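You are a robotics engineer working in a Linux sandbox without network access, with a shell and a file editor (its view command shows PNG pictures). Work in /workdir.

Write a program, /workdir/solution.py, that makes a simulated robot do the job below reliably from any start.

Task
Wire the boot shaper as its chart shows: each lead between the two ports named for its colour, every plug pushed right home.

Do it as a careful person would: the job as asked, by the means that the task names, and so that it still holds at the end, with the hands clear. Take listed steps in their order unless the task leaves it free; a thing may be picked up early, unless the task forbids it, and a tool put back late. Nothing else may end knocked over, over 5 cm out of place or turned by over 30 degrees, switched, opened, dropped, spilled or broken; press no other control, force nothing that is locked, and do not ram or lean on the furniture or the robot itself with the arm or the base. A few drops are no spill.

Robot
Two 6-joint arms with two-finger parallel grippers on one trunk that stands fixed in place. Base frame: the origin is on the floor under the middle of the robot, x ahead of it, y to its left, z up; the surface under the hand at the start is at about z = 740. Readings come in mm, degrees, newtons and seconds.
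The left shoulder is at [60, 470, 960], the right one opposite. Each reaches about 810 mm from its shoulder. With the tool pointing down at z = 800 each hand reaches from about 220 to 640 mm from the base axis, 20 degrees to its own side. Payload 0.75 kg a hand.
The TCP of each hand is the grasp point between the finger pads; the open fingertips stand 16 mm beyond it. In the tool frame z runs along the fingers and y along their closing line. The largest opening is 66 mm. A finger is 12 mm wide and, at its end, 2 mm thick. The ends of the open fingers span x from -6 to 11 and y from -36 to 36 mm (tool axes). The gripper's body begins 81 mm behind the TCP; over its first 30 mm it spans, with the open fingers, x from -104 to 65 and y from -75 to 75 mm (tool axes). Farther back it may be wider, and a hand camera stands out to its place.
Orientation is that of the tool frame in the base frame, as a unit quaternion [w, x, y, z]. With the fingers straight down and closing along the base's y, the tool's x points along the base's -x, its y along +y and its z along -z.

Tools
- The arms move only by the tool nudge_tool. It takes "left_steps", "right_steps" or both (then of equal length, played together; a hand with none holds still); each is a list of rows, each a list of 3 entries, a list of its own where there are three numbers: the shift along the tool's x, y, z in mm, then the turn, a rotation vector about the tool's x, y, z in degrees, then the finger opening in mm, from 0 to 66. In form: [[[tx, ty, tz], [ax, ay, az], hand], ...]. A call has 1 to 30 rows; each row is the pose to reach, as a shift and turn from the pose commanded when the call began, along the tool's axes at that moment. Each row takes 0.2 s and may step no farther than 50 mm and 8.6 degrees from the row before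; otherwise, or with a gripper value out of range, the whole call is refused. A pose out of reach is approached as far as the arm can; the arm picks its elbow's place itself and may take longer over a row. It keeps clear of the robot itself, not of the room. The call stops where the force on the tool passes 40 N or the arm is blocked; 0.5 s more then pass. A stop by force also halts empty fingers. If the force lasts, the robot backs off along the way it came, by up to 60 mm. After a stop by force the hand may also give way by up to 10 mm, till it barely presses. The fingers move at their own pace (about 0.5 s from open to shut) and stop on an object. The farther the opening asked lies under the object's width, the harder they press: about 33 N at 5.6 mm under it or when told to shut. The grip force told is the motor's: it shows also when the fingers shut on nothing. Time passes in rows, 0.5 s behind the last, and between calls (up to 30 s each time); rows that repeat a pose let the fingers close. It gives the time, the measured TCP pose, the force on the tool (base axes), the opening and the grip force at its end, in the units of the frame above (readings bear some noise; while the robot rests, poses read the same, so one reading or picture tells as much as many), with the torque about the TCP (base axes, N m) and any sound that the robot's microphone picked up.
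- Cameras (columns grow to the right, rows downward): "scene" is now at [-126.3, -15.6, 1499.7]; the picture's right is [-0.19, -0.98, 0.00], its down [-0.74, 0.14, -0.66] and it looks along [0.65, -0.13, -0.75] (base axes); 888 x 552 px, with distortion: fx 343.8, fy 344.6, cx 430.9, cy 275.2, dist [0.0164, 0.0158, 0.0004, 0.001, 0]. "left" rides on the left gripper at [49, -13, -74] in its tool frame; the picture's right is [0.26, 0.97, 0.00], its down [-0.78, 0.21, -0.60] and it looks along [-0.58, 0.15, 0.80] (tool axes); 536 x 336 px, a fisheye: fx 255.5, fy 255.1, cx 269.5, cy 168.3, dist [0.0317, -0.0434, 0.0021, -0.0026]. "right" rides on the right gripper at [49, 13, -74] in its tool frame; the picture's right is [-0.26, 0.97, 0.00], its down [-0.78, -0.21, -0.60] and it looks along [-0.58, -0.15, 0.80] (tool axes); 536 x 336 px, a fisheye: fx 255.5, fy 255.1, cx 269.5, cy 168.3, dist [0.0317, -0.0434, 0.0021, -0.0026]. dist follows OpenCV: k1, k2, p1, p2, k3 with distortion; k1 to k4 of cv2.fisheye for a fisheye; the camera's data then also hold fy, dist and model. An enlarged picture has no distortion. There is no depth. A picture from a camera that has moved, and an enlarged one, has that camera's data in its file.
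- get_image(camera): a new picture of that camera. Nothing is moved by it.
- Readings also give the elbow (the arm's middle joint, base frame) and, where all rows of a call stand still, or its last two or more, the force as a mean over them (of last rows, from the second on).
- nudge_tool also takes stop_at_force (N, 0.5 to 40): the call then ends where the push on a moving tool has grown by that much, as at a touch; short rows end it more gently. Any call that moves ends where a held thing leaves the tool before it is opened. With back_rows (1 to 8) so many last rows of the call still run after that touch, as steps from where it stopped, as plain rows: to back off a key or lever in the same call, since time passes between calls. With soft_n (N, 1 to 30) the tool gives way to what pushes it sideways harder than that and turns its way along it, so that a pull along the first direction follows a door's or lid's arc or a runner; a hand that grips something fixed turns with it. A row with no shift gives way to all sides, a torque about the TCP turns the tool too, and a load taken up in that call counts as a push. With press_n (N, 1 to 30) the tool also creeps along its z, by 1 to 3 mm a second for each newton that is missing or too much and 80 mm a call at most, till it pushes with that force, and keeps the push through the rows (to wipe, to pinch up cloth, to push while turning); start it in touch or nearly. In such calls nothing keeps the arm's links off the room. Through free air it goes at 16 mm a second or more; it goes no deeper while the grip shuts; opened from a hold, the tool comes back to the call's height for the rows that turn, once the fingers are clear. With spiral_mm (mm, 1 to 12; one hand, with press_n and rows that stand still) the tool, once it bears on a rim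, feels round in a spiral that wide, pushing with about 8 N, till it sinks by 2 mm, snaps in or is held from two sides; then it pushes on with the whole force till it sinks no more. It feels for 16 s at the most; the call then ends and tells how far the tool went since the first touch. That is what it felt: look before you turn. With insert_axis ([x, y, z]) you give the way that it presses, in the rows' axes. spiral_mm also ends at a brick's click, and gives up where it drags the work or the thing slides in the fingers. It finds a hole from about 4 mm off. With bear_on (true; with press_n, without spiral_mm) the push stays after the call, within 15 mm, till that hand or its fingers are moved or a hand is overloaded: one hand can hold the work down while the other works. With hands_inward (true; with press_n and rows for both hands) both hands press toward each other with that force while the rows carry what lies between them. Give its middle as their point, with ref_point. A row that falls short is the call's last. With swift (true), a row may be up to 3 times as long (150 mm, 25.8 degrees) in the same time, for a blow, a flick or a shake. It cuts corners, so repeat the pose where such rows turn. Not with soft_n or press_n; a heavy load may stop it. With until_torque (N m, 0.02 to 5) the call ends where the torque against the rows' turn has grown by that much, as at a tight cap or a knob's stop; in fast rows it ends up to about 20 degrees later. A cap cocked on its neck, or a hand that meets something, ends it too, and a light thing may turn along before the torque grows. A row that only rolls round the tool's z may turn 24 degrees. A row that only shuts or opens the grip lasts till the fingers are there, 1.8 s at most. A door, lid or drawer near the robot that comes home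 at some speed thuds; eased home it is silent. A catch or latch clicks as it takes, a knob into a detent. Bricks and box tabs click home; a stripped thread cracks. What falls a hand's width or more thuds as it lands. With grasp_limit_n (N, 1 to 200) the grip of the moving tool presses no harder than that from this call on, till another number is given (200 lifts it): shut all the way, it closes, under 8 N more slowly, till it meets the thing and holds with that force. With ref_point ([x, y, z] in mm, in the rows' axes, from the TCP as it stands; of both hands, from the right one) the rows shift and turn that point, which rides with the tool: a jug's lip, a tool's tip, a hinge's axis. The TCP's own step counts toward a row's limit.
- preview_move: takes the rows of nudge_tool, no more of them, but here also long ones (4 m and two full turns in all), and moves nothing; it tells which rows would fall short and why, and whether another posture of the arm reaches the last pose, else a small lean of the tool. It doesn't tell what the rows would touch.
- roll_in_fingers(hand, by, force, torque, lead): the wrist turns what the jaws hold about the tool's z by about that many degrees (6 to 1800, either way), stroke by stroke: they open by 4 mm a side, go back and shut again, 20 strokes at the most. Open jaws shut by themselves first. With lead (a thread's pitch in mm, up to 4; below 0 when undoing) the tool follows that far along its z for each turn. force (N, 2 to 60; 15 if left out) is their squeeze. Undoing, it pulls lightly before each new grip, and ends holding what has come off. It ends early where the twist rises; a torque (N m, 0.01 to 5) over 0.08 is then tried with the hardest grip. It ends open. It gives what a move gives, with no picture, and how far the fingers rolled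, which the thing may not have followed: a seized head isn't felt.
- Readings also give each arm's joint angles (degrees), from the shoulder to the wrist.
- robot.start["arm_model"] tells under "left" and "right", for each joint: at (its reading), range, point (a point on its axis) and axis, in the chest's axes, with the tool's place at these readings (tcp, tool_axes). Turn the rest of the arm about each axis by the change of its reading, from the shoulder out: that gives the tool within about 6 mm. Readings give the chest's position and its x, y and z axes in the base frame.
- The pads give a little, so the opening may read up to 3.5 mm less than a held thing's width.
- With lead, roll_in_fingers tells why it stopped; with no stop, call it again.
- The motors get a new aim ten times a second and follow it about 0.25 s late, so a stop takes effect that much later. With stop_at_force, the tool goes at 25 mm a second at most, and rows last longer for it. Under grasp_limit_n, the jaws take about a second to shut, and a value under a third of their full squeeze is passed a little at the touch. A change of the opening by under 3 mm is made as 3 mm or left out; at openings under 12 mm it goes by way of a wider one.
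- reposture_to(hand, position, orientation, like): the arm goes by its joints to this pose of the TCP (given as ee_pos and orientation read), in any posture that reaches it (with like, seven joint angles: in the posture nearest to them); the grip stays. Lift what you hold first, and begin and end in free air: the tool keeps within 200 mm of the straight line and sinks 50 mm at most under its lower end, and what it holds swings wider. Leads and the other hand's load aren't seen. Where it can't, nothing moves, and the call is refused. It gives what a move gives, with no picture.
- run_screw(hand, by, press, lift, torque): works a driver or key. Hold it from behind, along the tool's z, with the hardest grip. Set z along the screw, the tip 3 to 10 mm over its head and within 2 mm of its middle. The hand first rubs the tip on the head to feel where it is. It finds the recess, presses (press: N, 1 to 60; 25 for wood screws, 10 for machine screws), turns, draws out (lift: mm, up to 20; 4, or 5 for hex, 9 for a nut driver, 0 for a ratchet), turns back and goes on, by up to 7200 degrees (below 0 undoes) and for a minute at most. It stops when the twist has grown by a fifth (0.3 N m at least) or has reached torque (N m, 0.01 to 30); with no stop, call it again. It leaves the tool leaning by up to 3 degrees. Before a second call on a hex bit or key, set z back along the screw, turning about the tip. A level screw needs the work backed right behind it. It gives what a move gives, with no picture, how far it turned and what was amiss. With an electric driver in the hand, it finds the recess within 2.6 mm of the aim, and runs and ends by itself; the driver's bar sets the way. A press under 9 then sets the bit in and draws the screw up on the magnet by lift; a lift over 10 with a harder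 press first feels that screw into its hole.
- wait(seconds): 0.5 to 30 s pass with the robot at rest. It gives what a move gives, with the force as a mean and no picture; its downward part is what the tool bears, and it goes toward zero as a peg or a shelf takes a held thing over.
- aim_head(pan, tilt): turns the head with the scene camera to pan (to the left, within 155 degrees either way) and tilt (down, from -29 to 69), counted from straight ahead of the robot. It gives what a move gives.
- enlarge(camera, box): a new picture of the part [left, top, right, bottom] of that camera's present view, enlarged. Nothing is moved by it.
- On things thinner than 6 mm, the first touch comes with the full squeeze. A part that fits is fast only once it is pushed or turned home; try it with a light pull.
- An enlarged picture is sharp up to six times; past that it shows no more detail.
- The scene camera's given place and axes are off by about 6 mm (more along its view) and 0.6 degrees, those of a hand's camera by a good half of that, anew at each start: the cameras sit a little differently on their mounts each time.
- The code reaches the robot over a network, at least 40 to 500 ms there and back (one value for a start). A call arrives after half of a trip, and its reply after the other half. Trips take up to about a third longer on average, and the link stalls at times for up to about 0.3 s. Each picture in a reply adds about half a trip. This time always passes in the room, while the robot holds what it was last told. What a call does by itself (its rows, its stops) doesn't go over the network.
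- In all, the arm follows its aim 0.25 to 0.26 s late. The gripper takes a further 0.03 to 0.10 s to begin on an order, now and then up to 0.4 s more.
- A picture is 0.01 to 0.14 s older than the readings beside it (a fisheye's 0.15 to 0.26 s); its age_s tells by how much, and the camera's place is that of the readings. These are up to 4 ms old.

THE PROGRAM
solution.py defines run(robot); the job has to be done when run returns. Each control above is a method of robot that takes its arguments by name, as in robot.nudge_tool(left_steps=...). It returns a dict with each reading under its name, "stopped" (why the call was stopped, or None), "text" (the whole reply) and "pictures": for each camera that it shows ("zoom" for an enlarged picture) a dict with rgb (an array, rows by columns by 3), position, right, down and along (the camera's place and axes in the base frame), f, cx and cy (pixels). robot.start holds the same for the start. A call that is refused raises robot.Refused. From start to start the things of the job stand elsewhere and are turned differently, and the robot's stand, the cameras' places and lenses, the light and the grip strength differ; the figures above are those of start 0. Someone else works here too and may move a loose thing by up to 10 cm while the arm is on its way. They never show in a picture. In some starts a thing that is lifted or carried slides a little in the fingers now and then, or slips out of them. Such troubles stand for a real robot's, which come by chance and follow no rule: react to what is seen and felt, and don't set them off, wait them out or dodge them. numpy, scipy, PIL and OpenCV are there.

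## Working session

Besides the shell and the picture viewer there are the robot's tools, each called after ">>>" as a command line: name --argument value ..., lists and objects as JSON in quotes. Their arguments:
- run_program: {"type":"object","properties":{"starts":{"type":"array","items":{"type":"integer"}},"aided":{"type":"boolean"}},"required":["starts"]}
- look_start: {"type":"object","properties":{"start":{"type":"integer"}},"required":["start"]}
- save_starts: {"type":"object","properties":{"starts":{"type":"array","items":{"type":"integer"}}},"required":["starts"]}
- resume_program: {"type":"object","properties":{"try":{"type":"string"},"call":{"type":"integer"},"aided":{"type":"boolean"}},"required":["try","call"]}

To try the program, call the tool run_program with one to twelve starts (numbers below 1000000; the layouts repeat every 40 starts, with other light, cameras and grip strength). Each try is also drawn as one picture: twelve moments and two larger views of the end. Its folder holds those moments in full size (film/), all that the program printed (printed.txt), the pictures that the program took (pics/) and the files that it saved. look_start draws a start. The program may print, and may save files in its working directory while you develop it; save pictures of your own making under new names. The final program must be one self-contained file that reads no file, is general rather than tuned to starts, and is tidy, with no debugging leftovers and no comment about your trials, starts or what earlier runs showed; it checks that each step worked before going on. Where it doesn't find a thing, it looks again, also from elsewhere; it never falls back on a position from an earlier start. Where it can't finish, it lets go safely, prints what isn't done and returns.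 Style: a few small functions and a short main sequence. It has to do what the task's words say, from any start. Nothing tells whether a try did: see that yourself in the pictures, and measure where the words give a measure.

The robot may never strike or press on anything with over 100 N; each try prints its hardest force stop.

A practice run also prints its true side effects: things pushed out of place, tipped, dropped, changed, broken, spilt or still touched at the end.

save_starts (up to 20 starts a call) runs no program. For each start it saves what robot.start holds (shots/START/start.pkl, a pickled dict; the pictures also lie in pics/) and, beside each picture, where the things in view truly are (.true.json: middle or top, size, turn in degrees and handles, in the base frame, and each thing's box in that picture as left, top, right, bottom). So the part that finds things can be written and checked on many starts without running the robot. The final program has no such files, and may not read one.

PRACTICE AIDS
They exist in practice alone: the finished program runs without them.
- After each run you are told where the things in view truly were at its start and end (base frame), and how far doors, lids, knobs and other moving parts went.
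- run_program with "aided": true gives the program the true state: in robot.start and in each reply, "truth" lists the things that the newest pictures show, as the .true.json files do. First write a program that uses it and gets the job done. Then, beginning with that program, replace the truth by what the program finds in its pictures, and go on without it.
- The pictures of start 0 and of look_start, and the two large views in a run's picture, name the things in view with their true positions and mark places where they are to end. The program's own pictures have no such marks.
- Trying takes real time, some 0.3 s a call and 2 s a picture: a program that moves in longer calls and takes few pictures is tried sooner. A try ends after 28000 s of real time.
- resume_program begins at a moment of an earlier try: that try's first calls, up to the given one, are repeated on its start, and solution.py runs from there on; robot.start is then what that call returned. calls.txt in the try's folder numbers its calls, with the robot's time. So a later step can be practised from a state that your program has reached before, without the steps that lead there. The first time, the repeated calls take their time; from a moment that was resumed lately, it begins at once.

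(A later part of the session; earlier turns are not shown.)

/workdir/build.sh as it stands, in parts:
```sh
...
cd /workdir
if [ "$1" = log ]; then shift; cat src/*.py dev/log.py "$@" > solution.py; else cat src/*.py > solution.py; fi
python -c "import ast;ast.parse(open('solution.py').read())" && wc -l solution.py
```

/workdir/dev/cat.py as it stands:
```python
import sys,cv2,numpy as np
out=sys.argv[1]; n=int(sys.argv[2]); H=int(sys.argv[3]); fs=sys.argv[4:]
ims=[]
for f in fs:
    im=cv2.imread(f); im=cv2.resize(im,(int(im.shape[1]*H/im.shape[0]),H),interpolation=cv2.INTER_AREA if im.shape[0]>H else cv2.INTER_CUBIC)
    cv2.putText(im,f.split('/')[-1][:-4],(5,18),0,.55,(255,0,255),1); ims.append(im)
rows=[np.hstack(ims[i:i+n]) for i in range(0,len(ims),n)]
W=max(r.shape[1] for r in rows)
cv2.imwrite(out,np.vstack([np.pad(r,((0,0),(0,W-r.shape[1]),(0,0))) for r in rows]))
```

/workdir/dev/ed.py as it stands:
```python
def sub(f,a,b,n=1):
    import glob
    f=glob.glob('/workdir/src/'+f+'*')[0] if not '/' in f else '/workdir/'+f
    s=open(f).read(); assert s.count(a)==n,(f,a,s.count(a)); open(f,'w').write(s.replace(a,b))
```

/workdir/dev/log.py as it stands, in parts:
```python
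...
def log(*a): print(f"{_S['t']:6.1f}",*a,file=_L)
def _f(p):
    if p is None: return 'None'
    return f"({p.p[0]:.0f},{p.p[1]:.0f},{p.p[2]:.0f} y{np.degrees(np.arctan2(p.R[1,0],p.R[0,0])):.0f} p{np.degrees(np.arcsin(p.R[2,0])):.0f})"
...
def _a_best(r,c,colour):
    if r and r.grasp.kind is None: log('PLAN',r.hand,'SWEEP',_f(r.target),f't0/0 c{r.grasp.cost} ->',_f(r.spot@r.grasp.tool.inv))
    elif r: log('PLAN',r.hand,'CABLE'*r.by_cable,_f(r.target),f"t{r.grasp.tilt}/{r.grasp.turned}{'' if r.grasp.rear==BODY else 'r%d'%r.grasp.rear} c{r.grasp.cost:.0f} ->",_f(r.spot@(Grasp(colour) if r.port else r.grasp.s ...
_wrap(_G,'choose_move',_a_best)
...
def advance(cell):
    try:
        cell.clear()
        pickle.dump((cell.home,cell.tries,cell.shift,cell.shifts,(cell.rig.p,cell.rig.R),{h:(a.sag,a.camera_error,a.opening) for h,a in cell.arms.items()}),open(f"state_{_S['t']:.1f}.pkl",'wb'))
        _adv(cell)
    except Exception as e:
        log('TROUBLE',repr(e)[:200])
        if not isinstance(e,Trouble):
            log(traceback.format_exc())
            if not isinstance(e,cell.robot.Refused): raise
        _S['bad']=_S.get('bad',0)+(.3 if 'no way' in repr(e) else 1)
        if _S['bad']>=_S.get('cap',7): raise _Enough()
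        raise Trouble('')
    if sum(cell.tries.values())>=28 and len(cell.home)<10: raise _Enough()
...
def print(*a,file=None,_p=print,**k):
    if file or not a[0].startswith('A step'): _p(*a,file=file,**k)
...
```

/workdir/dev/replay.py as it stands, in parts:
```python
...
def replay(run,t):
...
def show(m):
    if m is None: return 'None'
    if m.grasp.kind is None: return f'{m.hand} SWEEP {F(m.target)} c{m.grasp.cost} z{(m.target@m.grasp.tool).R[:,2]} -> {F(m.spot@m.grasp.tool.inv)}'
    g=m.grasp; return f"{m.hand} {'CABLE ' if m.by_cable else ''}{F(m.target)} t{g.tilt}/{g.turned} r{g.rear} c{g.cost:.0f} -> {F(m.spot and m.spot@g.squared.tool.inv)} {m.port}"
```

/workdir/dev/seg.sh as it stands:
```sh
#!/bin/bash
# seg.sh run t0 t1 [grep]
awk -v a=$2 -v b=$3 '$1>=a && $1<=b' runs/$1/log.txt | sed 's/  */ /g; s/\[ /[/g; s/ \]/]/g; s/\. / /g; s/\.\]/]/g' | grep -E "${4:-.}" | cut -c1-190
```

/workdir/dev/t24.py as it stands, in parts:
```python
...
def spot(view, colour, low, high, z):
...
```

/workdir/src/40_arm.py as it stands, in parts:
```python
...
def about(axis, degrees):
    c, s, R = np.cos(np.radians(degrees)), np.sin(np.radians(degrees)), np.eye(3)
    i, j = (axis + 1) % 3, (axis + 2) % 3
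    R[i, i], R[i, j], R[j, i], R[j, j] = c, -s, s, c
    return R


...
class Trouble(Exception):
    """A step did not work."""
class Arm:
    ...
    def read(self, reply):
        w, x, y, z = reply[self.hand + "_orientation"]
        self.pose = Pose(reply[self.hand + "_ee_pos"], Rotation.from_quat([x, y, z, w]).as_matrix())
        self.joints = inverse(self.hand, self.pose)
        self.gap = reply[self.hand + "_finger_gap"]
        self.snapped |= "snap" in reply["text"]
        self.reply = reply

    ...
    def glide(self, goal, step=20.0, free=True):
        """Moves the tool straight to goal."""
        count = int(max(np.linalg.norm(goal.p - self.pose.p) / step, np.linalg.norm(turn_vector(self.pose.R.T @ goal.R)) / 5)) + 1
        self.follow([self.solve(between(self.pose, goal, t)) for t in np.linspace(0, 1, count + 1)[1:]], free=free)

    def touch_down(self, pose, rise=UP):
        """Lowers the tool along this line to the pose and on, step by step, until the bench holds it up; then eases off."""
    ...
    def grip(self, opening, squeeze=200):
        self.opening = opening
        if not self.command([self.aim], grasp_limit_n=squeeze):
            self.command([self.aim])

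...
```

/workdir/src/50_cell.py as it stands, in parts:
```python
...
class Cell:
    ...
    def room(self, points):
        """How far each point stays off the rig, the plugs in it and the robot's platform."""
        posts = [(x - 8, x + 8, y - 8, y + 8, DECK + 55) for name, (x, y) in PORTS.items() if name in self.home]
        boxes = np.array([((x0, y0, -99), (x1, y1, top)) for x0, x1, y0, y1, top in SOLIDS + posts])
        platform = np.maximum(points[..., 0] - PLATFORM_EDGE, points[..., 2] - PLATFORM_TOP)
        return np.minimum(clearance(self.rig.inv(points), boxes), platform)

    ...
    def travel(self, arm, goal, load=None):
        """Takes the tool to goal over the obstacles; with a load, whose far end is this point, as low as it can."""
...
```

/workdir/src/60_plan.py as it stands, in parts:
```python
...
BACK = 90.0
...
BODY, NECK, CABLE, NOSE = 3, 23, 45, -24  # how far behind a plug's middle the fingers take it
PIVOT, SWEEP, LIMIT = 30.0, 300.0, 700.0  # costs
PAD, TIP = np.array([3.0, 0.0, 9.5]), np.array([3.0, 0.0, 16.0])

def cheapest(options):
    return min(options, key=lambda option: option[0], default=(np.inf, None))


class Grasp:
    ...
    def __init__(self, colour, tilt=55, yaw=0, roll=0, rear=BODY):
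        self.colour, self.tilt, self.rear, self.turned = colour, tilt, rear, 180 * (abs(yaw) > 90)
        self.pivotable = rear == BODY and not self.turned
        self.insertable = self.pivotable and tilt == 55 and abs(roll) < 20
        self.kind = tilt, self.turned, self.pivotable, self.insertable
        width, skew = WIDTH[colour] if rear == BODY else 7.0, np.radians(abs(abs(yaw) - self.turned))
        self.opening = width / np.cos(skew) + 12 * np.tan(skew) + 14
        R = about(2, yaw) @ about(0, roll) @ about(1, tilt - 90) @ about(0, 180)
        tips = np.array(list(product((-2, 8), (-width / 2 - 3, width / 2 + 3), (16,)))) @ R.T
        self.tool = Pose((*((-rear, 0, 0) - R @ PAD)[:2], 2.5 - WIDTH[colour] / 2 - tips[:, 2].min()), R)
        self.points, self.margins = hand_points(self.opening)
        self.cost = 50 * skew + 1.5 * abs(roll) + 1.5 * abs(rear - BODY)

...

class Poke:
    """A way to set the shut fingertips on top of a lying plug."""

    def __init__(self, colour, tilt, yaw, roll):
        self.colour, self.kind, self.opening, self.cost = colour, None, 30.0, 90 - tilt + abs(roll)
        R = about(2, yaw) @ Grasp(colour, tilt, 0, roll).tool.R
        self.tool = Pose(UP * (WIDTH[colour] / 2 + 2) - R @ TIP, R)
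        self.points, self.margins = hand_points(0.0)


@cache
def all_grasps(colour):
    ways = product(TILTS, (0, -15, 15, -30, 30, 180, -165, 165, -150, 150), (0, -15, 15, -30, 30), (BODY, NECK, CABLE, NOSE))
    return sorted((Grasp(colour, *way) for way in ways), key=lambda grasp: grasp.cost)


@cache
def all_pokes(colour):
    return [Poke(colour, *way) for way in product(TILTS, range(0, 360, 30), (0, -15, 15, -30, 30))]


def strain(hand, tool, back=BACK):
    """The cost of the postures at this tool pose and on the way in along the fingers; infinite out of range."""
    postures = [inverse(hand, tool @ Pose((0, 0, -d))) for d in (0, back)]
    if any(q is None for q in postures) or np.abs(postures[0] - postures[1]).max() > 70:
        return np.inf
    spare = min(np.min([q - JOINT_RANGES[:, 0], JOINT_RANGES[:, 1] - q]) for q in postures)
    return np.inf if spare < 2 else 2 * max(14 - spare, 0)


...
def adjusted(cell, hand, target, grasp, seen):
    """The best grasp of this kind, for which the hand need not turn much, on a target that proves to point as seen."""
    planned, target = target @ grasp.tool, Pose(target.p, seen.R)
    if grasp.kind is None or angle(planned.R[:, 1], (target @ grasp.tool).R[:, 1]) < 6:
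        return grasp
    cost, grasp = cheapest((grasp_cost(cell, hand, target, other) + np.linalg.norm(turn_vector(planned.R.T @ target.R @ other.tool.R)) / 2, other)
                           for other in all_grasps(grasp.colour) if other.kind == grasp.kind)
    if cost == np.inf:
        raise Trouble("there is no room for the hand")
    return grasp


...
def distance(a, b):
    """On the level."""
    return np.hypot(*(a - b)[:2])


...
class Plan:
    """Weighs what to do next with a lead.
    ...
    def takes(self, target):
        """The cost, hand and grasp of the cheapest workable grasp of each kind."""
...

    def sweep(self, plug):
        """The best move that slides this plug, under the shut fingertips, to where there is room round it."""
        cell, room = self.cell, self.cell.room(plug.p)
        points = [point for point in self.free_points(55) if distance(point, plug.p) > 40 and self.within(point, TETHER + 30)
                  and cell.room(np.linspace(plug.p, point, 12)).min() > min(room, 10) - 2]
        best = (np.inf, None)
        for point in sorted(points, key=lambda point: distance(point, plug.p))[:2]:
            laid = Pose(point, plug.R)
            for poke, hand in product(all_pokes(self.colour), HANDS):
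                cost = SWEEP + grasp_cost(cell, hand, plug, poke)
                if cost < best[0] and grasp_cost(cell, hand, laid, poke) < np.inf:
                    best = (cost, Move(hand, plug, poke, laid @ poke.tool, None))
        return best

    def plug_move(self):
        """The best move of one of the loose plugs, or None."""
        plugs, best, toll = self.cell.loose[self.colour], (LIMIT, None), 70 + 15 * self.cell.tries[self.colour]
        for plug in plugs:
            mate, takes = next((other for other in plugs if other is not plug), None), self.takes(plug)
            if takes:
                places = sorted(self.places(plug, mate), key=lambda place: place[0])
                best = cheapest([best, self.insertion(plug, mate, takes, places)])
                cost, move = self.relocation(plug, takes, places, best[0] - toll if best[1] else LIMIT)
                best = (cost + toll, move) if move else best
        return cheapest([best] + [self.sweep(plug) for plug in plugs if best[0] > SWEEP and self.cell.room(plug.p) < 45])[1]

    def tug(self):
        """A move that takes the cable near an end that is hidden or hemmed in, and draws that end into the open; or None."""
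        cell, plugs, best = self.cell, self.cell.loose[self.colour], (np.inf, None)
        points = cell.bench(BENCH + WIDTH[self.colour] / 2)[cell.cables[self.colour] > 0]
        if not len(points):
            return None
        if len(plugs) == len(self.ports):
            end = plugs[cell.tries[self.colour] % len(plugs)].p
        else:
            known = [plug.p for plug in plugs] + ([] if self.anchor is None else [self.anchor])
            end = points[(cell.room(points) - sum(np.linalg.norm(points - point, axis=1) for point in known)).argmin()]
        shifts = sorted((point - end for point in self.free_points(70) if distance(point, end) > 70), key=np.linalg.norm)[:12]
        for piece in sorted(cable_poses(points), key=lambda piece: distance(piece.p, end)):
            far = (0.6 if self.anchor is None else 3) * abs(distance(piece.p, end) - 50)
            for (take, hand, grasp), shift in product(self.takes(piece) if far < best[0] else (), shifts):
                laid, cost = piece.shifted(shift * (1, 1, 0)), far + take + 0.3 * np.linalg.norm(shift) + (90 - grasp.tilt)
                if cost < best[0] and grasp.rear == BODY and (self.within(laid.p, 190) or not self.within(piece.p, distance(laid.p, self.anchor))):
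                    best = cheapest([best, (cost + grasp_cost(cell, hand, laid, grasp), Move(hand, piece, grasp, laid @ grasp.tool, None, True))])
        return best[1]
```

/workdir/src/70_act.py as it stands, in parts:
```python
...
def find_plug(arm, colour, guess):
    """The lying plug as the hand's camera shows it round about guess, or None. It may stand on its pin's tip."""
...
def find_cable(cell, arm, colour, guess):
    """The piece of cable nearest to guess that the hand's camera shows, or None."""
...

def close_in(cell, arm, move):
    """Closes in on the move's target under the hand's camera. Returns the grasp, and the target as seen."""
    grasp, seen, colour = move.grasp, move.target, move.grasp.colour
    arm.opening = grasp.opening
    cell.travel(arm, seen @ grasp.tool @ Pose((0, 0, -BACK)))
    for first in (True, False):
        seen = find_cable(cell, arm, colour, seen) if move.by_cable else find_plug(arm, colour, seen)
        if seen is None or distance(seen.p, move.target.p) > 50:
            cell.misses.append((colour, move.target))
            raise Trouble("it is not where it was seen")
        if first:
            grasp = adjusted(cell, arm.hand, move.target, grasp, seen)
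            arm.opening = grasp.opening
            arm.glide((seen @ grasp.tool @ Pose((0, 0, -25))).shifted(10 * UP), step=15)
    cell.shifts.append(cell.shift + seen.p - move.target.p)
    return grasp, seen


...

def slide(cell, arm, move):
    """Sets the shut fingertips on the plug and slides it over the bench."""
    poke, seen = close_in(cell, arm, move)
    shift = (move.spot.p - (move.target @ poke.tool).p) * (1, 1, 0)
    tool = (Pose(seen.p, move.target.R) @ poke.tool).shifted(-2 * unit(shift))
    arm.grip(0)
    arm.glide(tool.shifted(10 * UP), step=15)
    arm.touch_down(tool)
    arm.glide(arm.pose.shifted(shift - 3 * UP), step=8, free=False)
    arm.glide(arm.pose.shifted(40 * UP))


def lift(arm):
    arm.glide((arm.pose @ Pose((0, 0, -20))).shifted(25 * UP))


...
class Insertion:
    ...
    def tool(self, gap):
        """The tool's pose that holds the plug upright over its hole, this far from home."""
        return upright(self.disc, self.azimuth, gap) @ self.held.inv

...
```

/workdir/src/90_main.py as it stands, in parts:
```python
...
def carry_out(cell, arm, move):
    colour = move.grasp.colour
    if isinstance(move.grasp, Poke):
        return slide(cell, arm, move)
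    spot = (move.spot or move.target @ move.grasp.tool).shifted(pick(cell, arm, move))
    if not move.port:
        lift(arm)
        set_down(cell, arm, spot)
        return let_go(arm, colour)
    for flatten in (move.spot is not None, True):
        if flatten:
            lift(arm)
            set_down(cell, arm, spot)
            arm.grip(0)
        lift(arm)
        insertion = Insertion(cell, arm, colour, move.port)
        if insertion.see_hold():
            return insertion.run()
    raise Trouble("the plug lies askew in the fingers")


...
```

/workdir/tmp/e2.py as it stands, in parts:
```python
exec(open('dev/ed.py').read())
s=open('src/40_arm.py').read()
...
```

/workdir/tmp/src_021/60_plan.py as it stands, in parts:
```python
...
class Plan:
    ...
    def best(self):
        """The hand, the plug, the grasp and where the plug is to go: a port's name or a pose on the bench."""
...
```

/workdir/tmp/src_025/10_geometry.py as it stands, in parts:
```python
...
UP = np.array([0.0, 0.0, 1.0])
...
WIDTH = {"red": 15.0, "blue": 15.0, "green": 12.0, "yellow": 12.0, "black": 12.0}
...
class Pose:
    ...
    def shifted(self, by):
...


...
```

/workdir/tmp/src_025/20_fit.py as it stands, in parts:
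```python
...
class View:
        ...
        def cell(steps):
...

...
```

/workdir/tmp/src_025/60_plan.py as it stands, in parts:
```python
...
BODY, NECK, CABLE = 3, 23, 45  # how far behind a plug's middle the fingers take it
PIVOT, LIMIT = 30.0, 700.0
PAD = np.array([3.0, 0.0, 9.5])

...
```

```bash
cd /workdir; python dev/sum.py -v runs/026_*; for s in 12 31; do dev/seg.sh 026_start$s 0 300 "SURVEY|PLAN|port v|held|down|RECO|SEEK|adjus|DOUBT|!|move" | cut -c1-150; done; python dev/cat.py tmp/a.png 4 300 runs/026_*/*_port.jpg
```

```text
== runs/026_start12 2/10 D12 R P13 | 217.9 END real 378
   14 v003 red L (444,529 y72) t55/0 c0 -> LEFTF HEAT OK e1 p2
   92 v013 red L SWEEP (371,254 y-150) t0/0 c0 -> (336,282 y-150)
   124 v016 red L (372,255 y-150) t72/0 c0 -> (314,282 y-116 p10) HEAT L OK e1 p3
== runs/026_start31 2/10 D15* R D11 | 173.8 END real 315
   12 v003 red L (448,155 y-84) t55/0 c0 -> LEFTF HEAT [40N] OK e1 p5
   85 v016 red L SWEEP (465,402 y108) t0/0 c0 -> (433,366 y108)
   116 v019 red L (462,394 y114) t55/0 c26 -> HEAT L OK e1 p1
 14.0 SURVEY v003 red (363,261,748 y-108 p0) (444,529,748 y72 p0) | true [440, 531, 747]t90 [355, 248, 747]t90
 14.0 PLAN left (444,529,748 y72 p0) t55/0 c0 -> LEFT FORM HEAT
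 39.6 down [433.2 518.8 755] err [0.3 0.9 -1] F [-6.8, 0.2, 6.3] dt 4.6 g 29.4
 43.2 held v006 True pad [-2.5 -1.1 1.8] tilt 55 rot [-1 0 0] [100 100 100] gap 13.9
 53.7 port v007 LEFT FORM HEAT off [-0.5 5.6 1.1] -53:1.12 3:1.93 6:1.94 9:1.94 67:1.17
 76.6 ! heard: snap
 91.7 SURVEY v013 red (371,254,748 y-150 p0) | true [479, 390, 789]t1 [365, 246, 747]t90
 91.7 PLAN left SWEEP (371,254,748 y-150 p0) t0/0 c0 -> (336,282,748 y-150 p0)
 113.2 down [378.9 255.7 770.3] err [0.7 0.7 -0.6] F [-0.5, -0.1, 8.0] dt 4.9 g 0.0
 123.8 SURVEY v016 red (372,255,748 y-150 p0) | true [479, 390, 789]t1 [365, 247, 747]t90
 123.8 PLAN left (372,255,748 y-150 p0) t72/0 c0 -> (314,282,748 y-116 p10) HEAT L
 143.5 down [381.8 257.7 757] err [-0.4 0.1 0.6] F [1.3, 1.1, 9.9] dt 4.6 g 29.3
 160.0 down [322.7 291.1 756.4] err [1.2 0.6 1.2] F [0.8, -0.1, 9.1] dt 6.0 g 14.7
 163.3 held v019 True pad [-2.1 -0.2 -0.1] tilt 54 rot [-1 1 -1] [100 100 100] gap 13.8
 171.1 port v020 HEAT L off [6.4 4.9 1.6] -50:4.83 5:6.74 7:6.75 8:6.75 63:4.83
 202.8 ! heard: snap
 11.9 SURVEY v003 red (419,434,748 y96 p0) (448,155,748 y-84 p0) | true [408, 439, 747]t90 [440, 144, 747]t90
 11.9 PLAN left (448,155,748 y-84 p0) t55/0 c0 -> LEFT FORM HEAT
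 31.9 down [444 162.4 758] err [1.3 -1.1 -2.8] F [-12.3, 7.7, 11.9] dt 4.9 g 29.9
 32.7 ! stopped in row 1 (left hand): F passed its limit at 40 N 
 35.4 move 3 [445.7 170.4 809.9] err [4.5 -2.8 10.3] rot [-0.7 -1.5 0] sag [0.1 -0.5 -0.3 0.3 0.2 -0.2] 
 35.4 held v006 True pad [-0 -0.3 1.1] tilt 56 rot [0 -1 1] [100 100 100] gap 13.9
 42.8 port v007 LEFT FORM HEAT off [-12.5 0.1 -2.7] -60:1.56 -2:2.88 3:2.93 0:2.99 54:2.02
 72.1 ! heard: snap
 85.3 SURVEY v016 red (465,402,748 y108 p0) | true [453, 409, 747]t90 [529, 240, 789]t1
 85.3 PLAN left SWEEP (465,402,748 y108 p0) t0/0 c0 -> (433,366,748 y108 p0)
 105.0 down [459 398.6 770.4] err [0.5 0.7 -1.2] F [-1.6, -0.9, 6.6] dt 3.7 g 0.0
 116.5 SURVEY v019 red (462,394,748 y114 p0) | true [451, 403, 747]t90 [529, 240, 789]t1
 116.5 PLAN left (462,394,748 y114 p0) t55/0 c26 -> HEAT L
 134.0 down [452.7 384.8 750.7] err [-0.6 0.9 -1.9] F [1.5, -4.3, 11.8] dt 4.9 g 39.0
 136.9 held v022 True pad [-4.7 2.4 1] tilt 53 rot [-2 2 0] [100 100 100] gap 14.0
 144.8 port v023 HEAT L off [-8.5 5.7 -4.1] -50:4.79 3:6.34 6:6.71 8:6.72 62:4.82
 160.6 ! heard: snap
```

View /workdir/tmp/a.png

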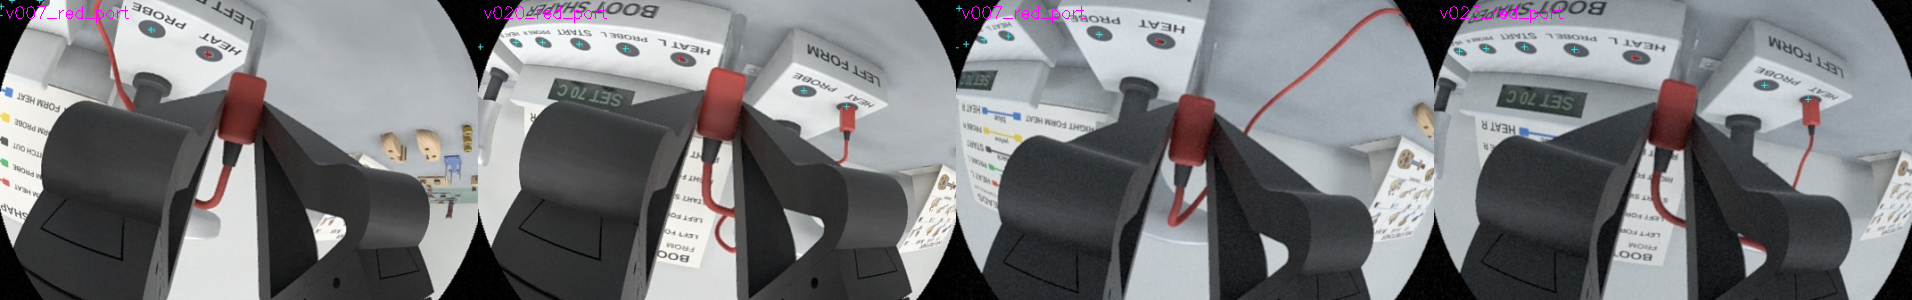

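```bash
cd /workdir && cat > tmp/e.py <<'EOF'
exec(open('dev/ed.py').read())
def cut(f,a,b):
    import glob
    f=glob.glob('/workdir/src/'+f+'*')[0]; s=open(f).read(); i=s.index(a); j=s.index(b,i); open(f,'w').write(s[:i]+s[j:])
cut('60','class Poke:','@cache\ndef all_grasps')
cut('60','@cache\ndef all_pokes','def strain(')
cut('60','    def sweep(self','    def plug_move(')
cut('70','def slide(','def lift(')
sub('60',"PIVOT, SWEEP, LIMIT = 30.0, 300.0, 700.0","PIVOT, LIMIT = 30.0, 700.0")
sub('60',"PAD, TIP = np.array([3.0, 0.0, 9.5]), np.array([3.0, 0.0, 16.0])","PAD = np.array([3.0, 0.0, 9.5])")
sub('60',"return cheapest([best] + [self.sweep(plug) for plug in plugs if best[0] > SWEEP and self.cell.room(plug.p) < 45])[1]","return best[1]")
sub('60',"grasp.kind is None or angle","angle")
sub('60',"width, skew = WIDTH[colour] if rear == BODY else 7.0, np.radians(abs(abs(yaw) - self.turned))\n        self.opening = width / np.cos(skew) + 12 * np.tan(skew) + 14",
 "width, skew = {BODY: WIDTH[colour], NOSE: 4.0}.get(rear, 7.0), np.radians(abs(abs(yaw) - self.turned))\n        self.opening = width / np.cos(skew) + 12 * np.tan(skew) + (11 if rear == NOSE else 14)")
sub('90','''    if isinstance(move.grasp, Poke):
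        return slide(cell, arm, move)
''','')
s=open('src/70_act.py').read()
a=s.index('def close_in(cell'); b=s.index('def lift(')
s=s[:a]+'''def locate(cell, arm, move, guess):
    """The move's target as the hand's camera shows it."""
    colour = move.grasp.colour
    seen = find_cable(cell, arm, colour, guess) if move.by_cable else find_plug(arm, colour, guess)
    if seen is None or distance(seen.p, move.target.p) > 50:
        cell.misses.append((colour, move.target))
        raise Trouble("it is not where it was seen")
    return seen


def pick(cell, arm, move):
    """Closes in on the move's target under the hand's camera and takes it. Returns how far off it lay."""
    arm.opening = move.grasp.opening
    cell.travel(arm, move.target @ move.grasp.tool @ Pose((0, 0, -BACK)))
    seen = locate(cell, arm, move, move.target)
    grasp = adjusted(cell, arm.hand, move.target, move.grasp, seen)
    arm.opening = grasp.opening
    arm.glide((seen @ grasp.tool @ Pose((0, 0, -25))).shifted(10 * UP), step=15)
    seen = locate(cell, arm, move, seen)
    cell.shifts.append(cell.shift + seen.p - move.target.p)
    arm.glide((seen @ grasp.tool).shifted(10 * UP), step=10, free=False)
    arm.touch_down(seen @ grasp.tool)
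    arm.grip(0)
    if arm.gap > 1.38 * WIDTH[grasp.colour] or arm.gap < 2 and grasp.rear in (BODY, NECK) and not move.by_cable:
        raise Trouble(f"the fingers closed to {arm.gap} mm")
    return (seen.p - move.target.p) * (1, 1, 0)


'''+s[b:]
open('src/70_act.py','w').write(s)
sub('dev/log.py',"    if r and r.grasp.kind is None: log('PLAN',r.hand,'SWEEP',_f(r.target),f't0/0 c{r.grasp.cost} ->',_f(r.spot@r.grasp.tool.inv))\n    elif r: log('PLAN',","    if r: log('PLAN',")
sub('dev/log.py',"_S.get('cap',7)","_S.get('cap',8)")
EOF
python tmp/e.py; sed -i 's/,.\\n  sweep.,show(P.sweep(c.loose\[col\]\[0\])\[1\])//' tmp/t.py; cat > tmp/t.py <<'EOF'
exec(open('dev/replay.py').read())
for run,t in (('025_start31',211.9),('025_start22',540.3)):
    c,col=replay(run,t); P=Plan(c,col); print(show(P.plug_move()))
    p=c.loose[col][0]
    for a in (90,100,110):
        print(a,[ (d,len(P.takes(Pose(c.rig((-37-d,-50,p.p[2]-740)),about(2,a))))) for d in (6,8,10,12,15,18)])
EOF
python tmp/t.py; ./build.sh log
```

```text
right (491,-105,748 y114) t72/180 r-24 c63 -> (388,-234,748 y142) None
90 [(6, 0), (8, 0), (10, 0), (12, 3), (15, 5), (18, 7)]
100 [(6, 0), (8, 3), (10, 3), (12, 5), (15, 5), (18, 6)]
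110 [(6, 5), (8, 5), (10, 4), (12, 6), (15, 7), (18, 7)]
right (534,-146,746 y-108) t72/180 r-24 c63 -> (410,71,746 y-149) None
90 [(6, 0), (8, 0), (10, 0), (12, 2), (15, 4), (18, 7)]
100 [(6, 0), (8, 2), (10, 4), (12, 4), (15, 4), (18, 6)]
110 [(6, 4), (8, 3), (10, 4), (12, 5), (15, 5), (18, 5)]
1526 solution.py
```

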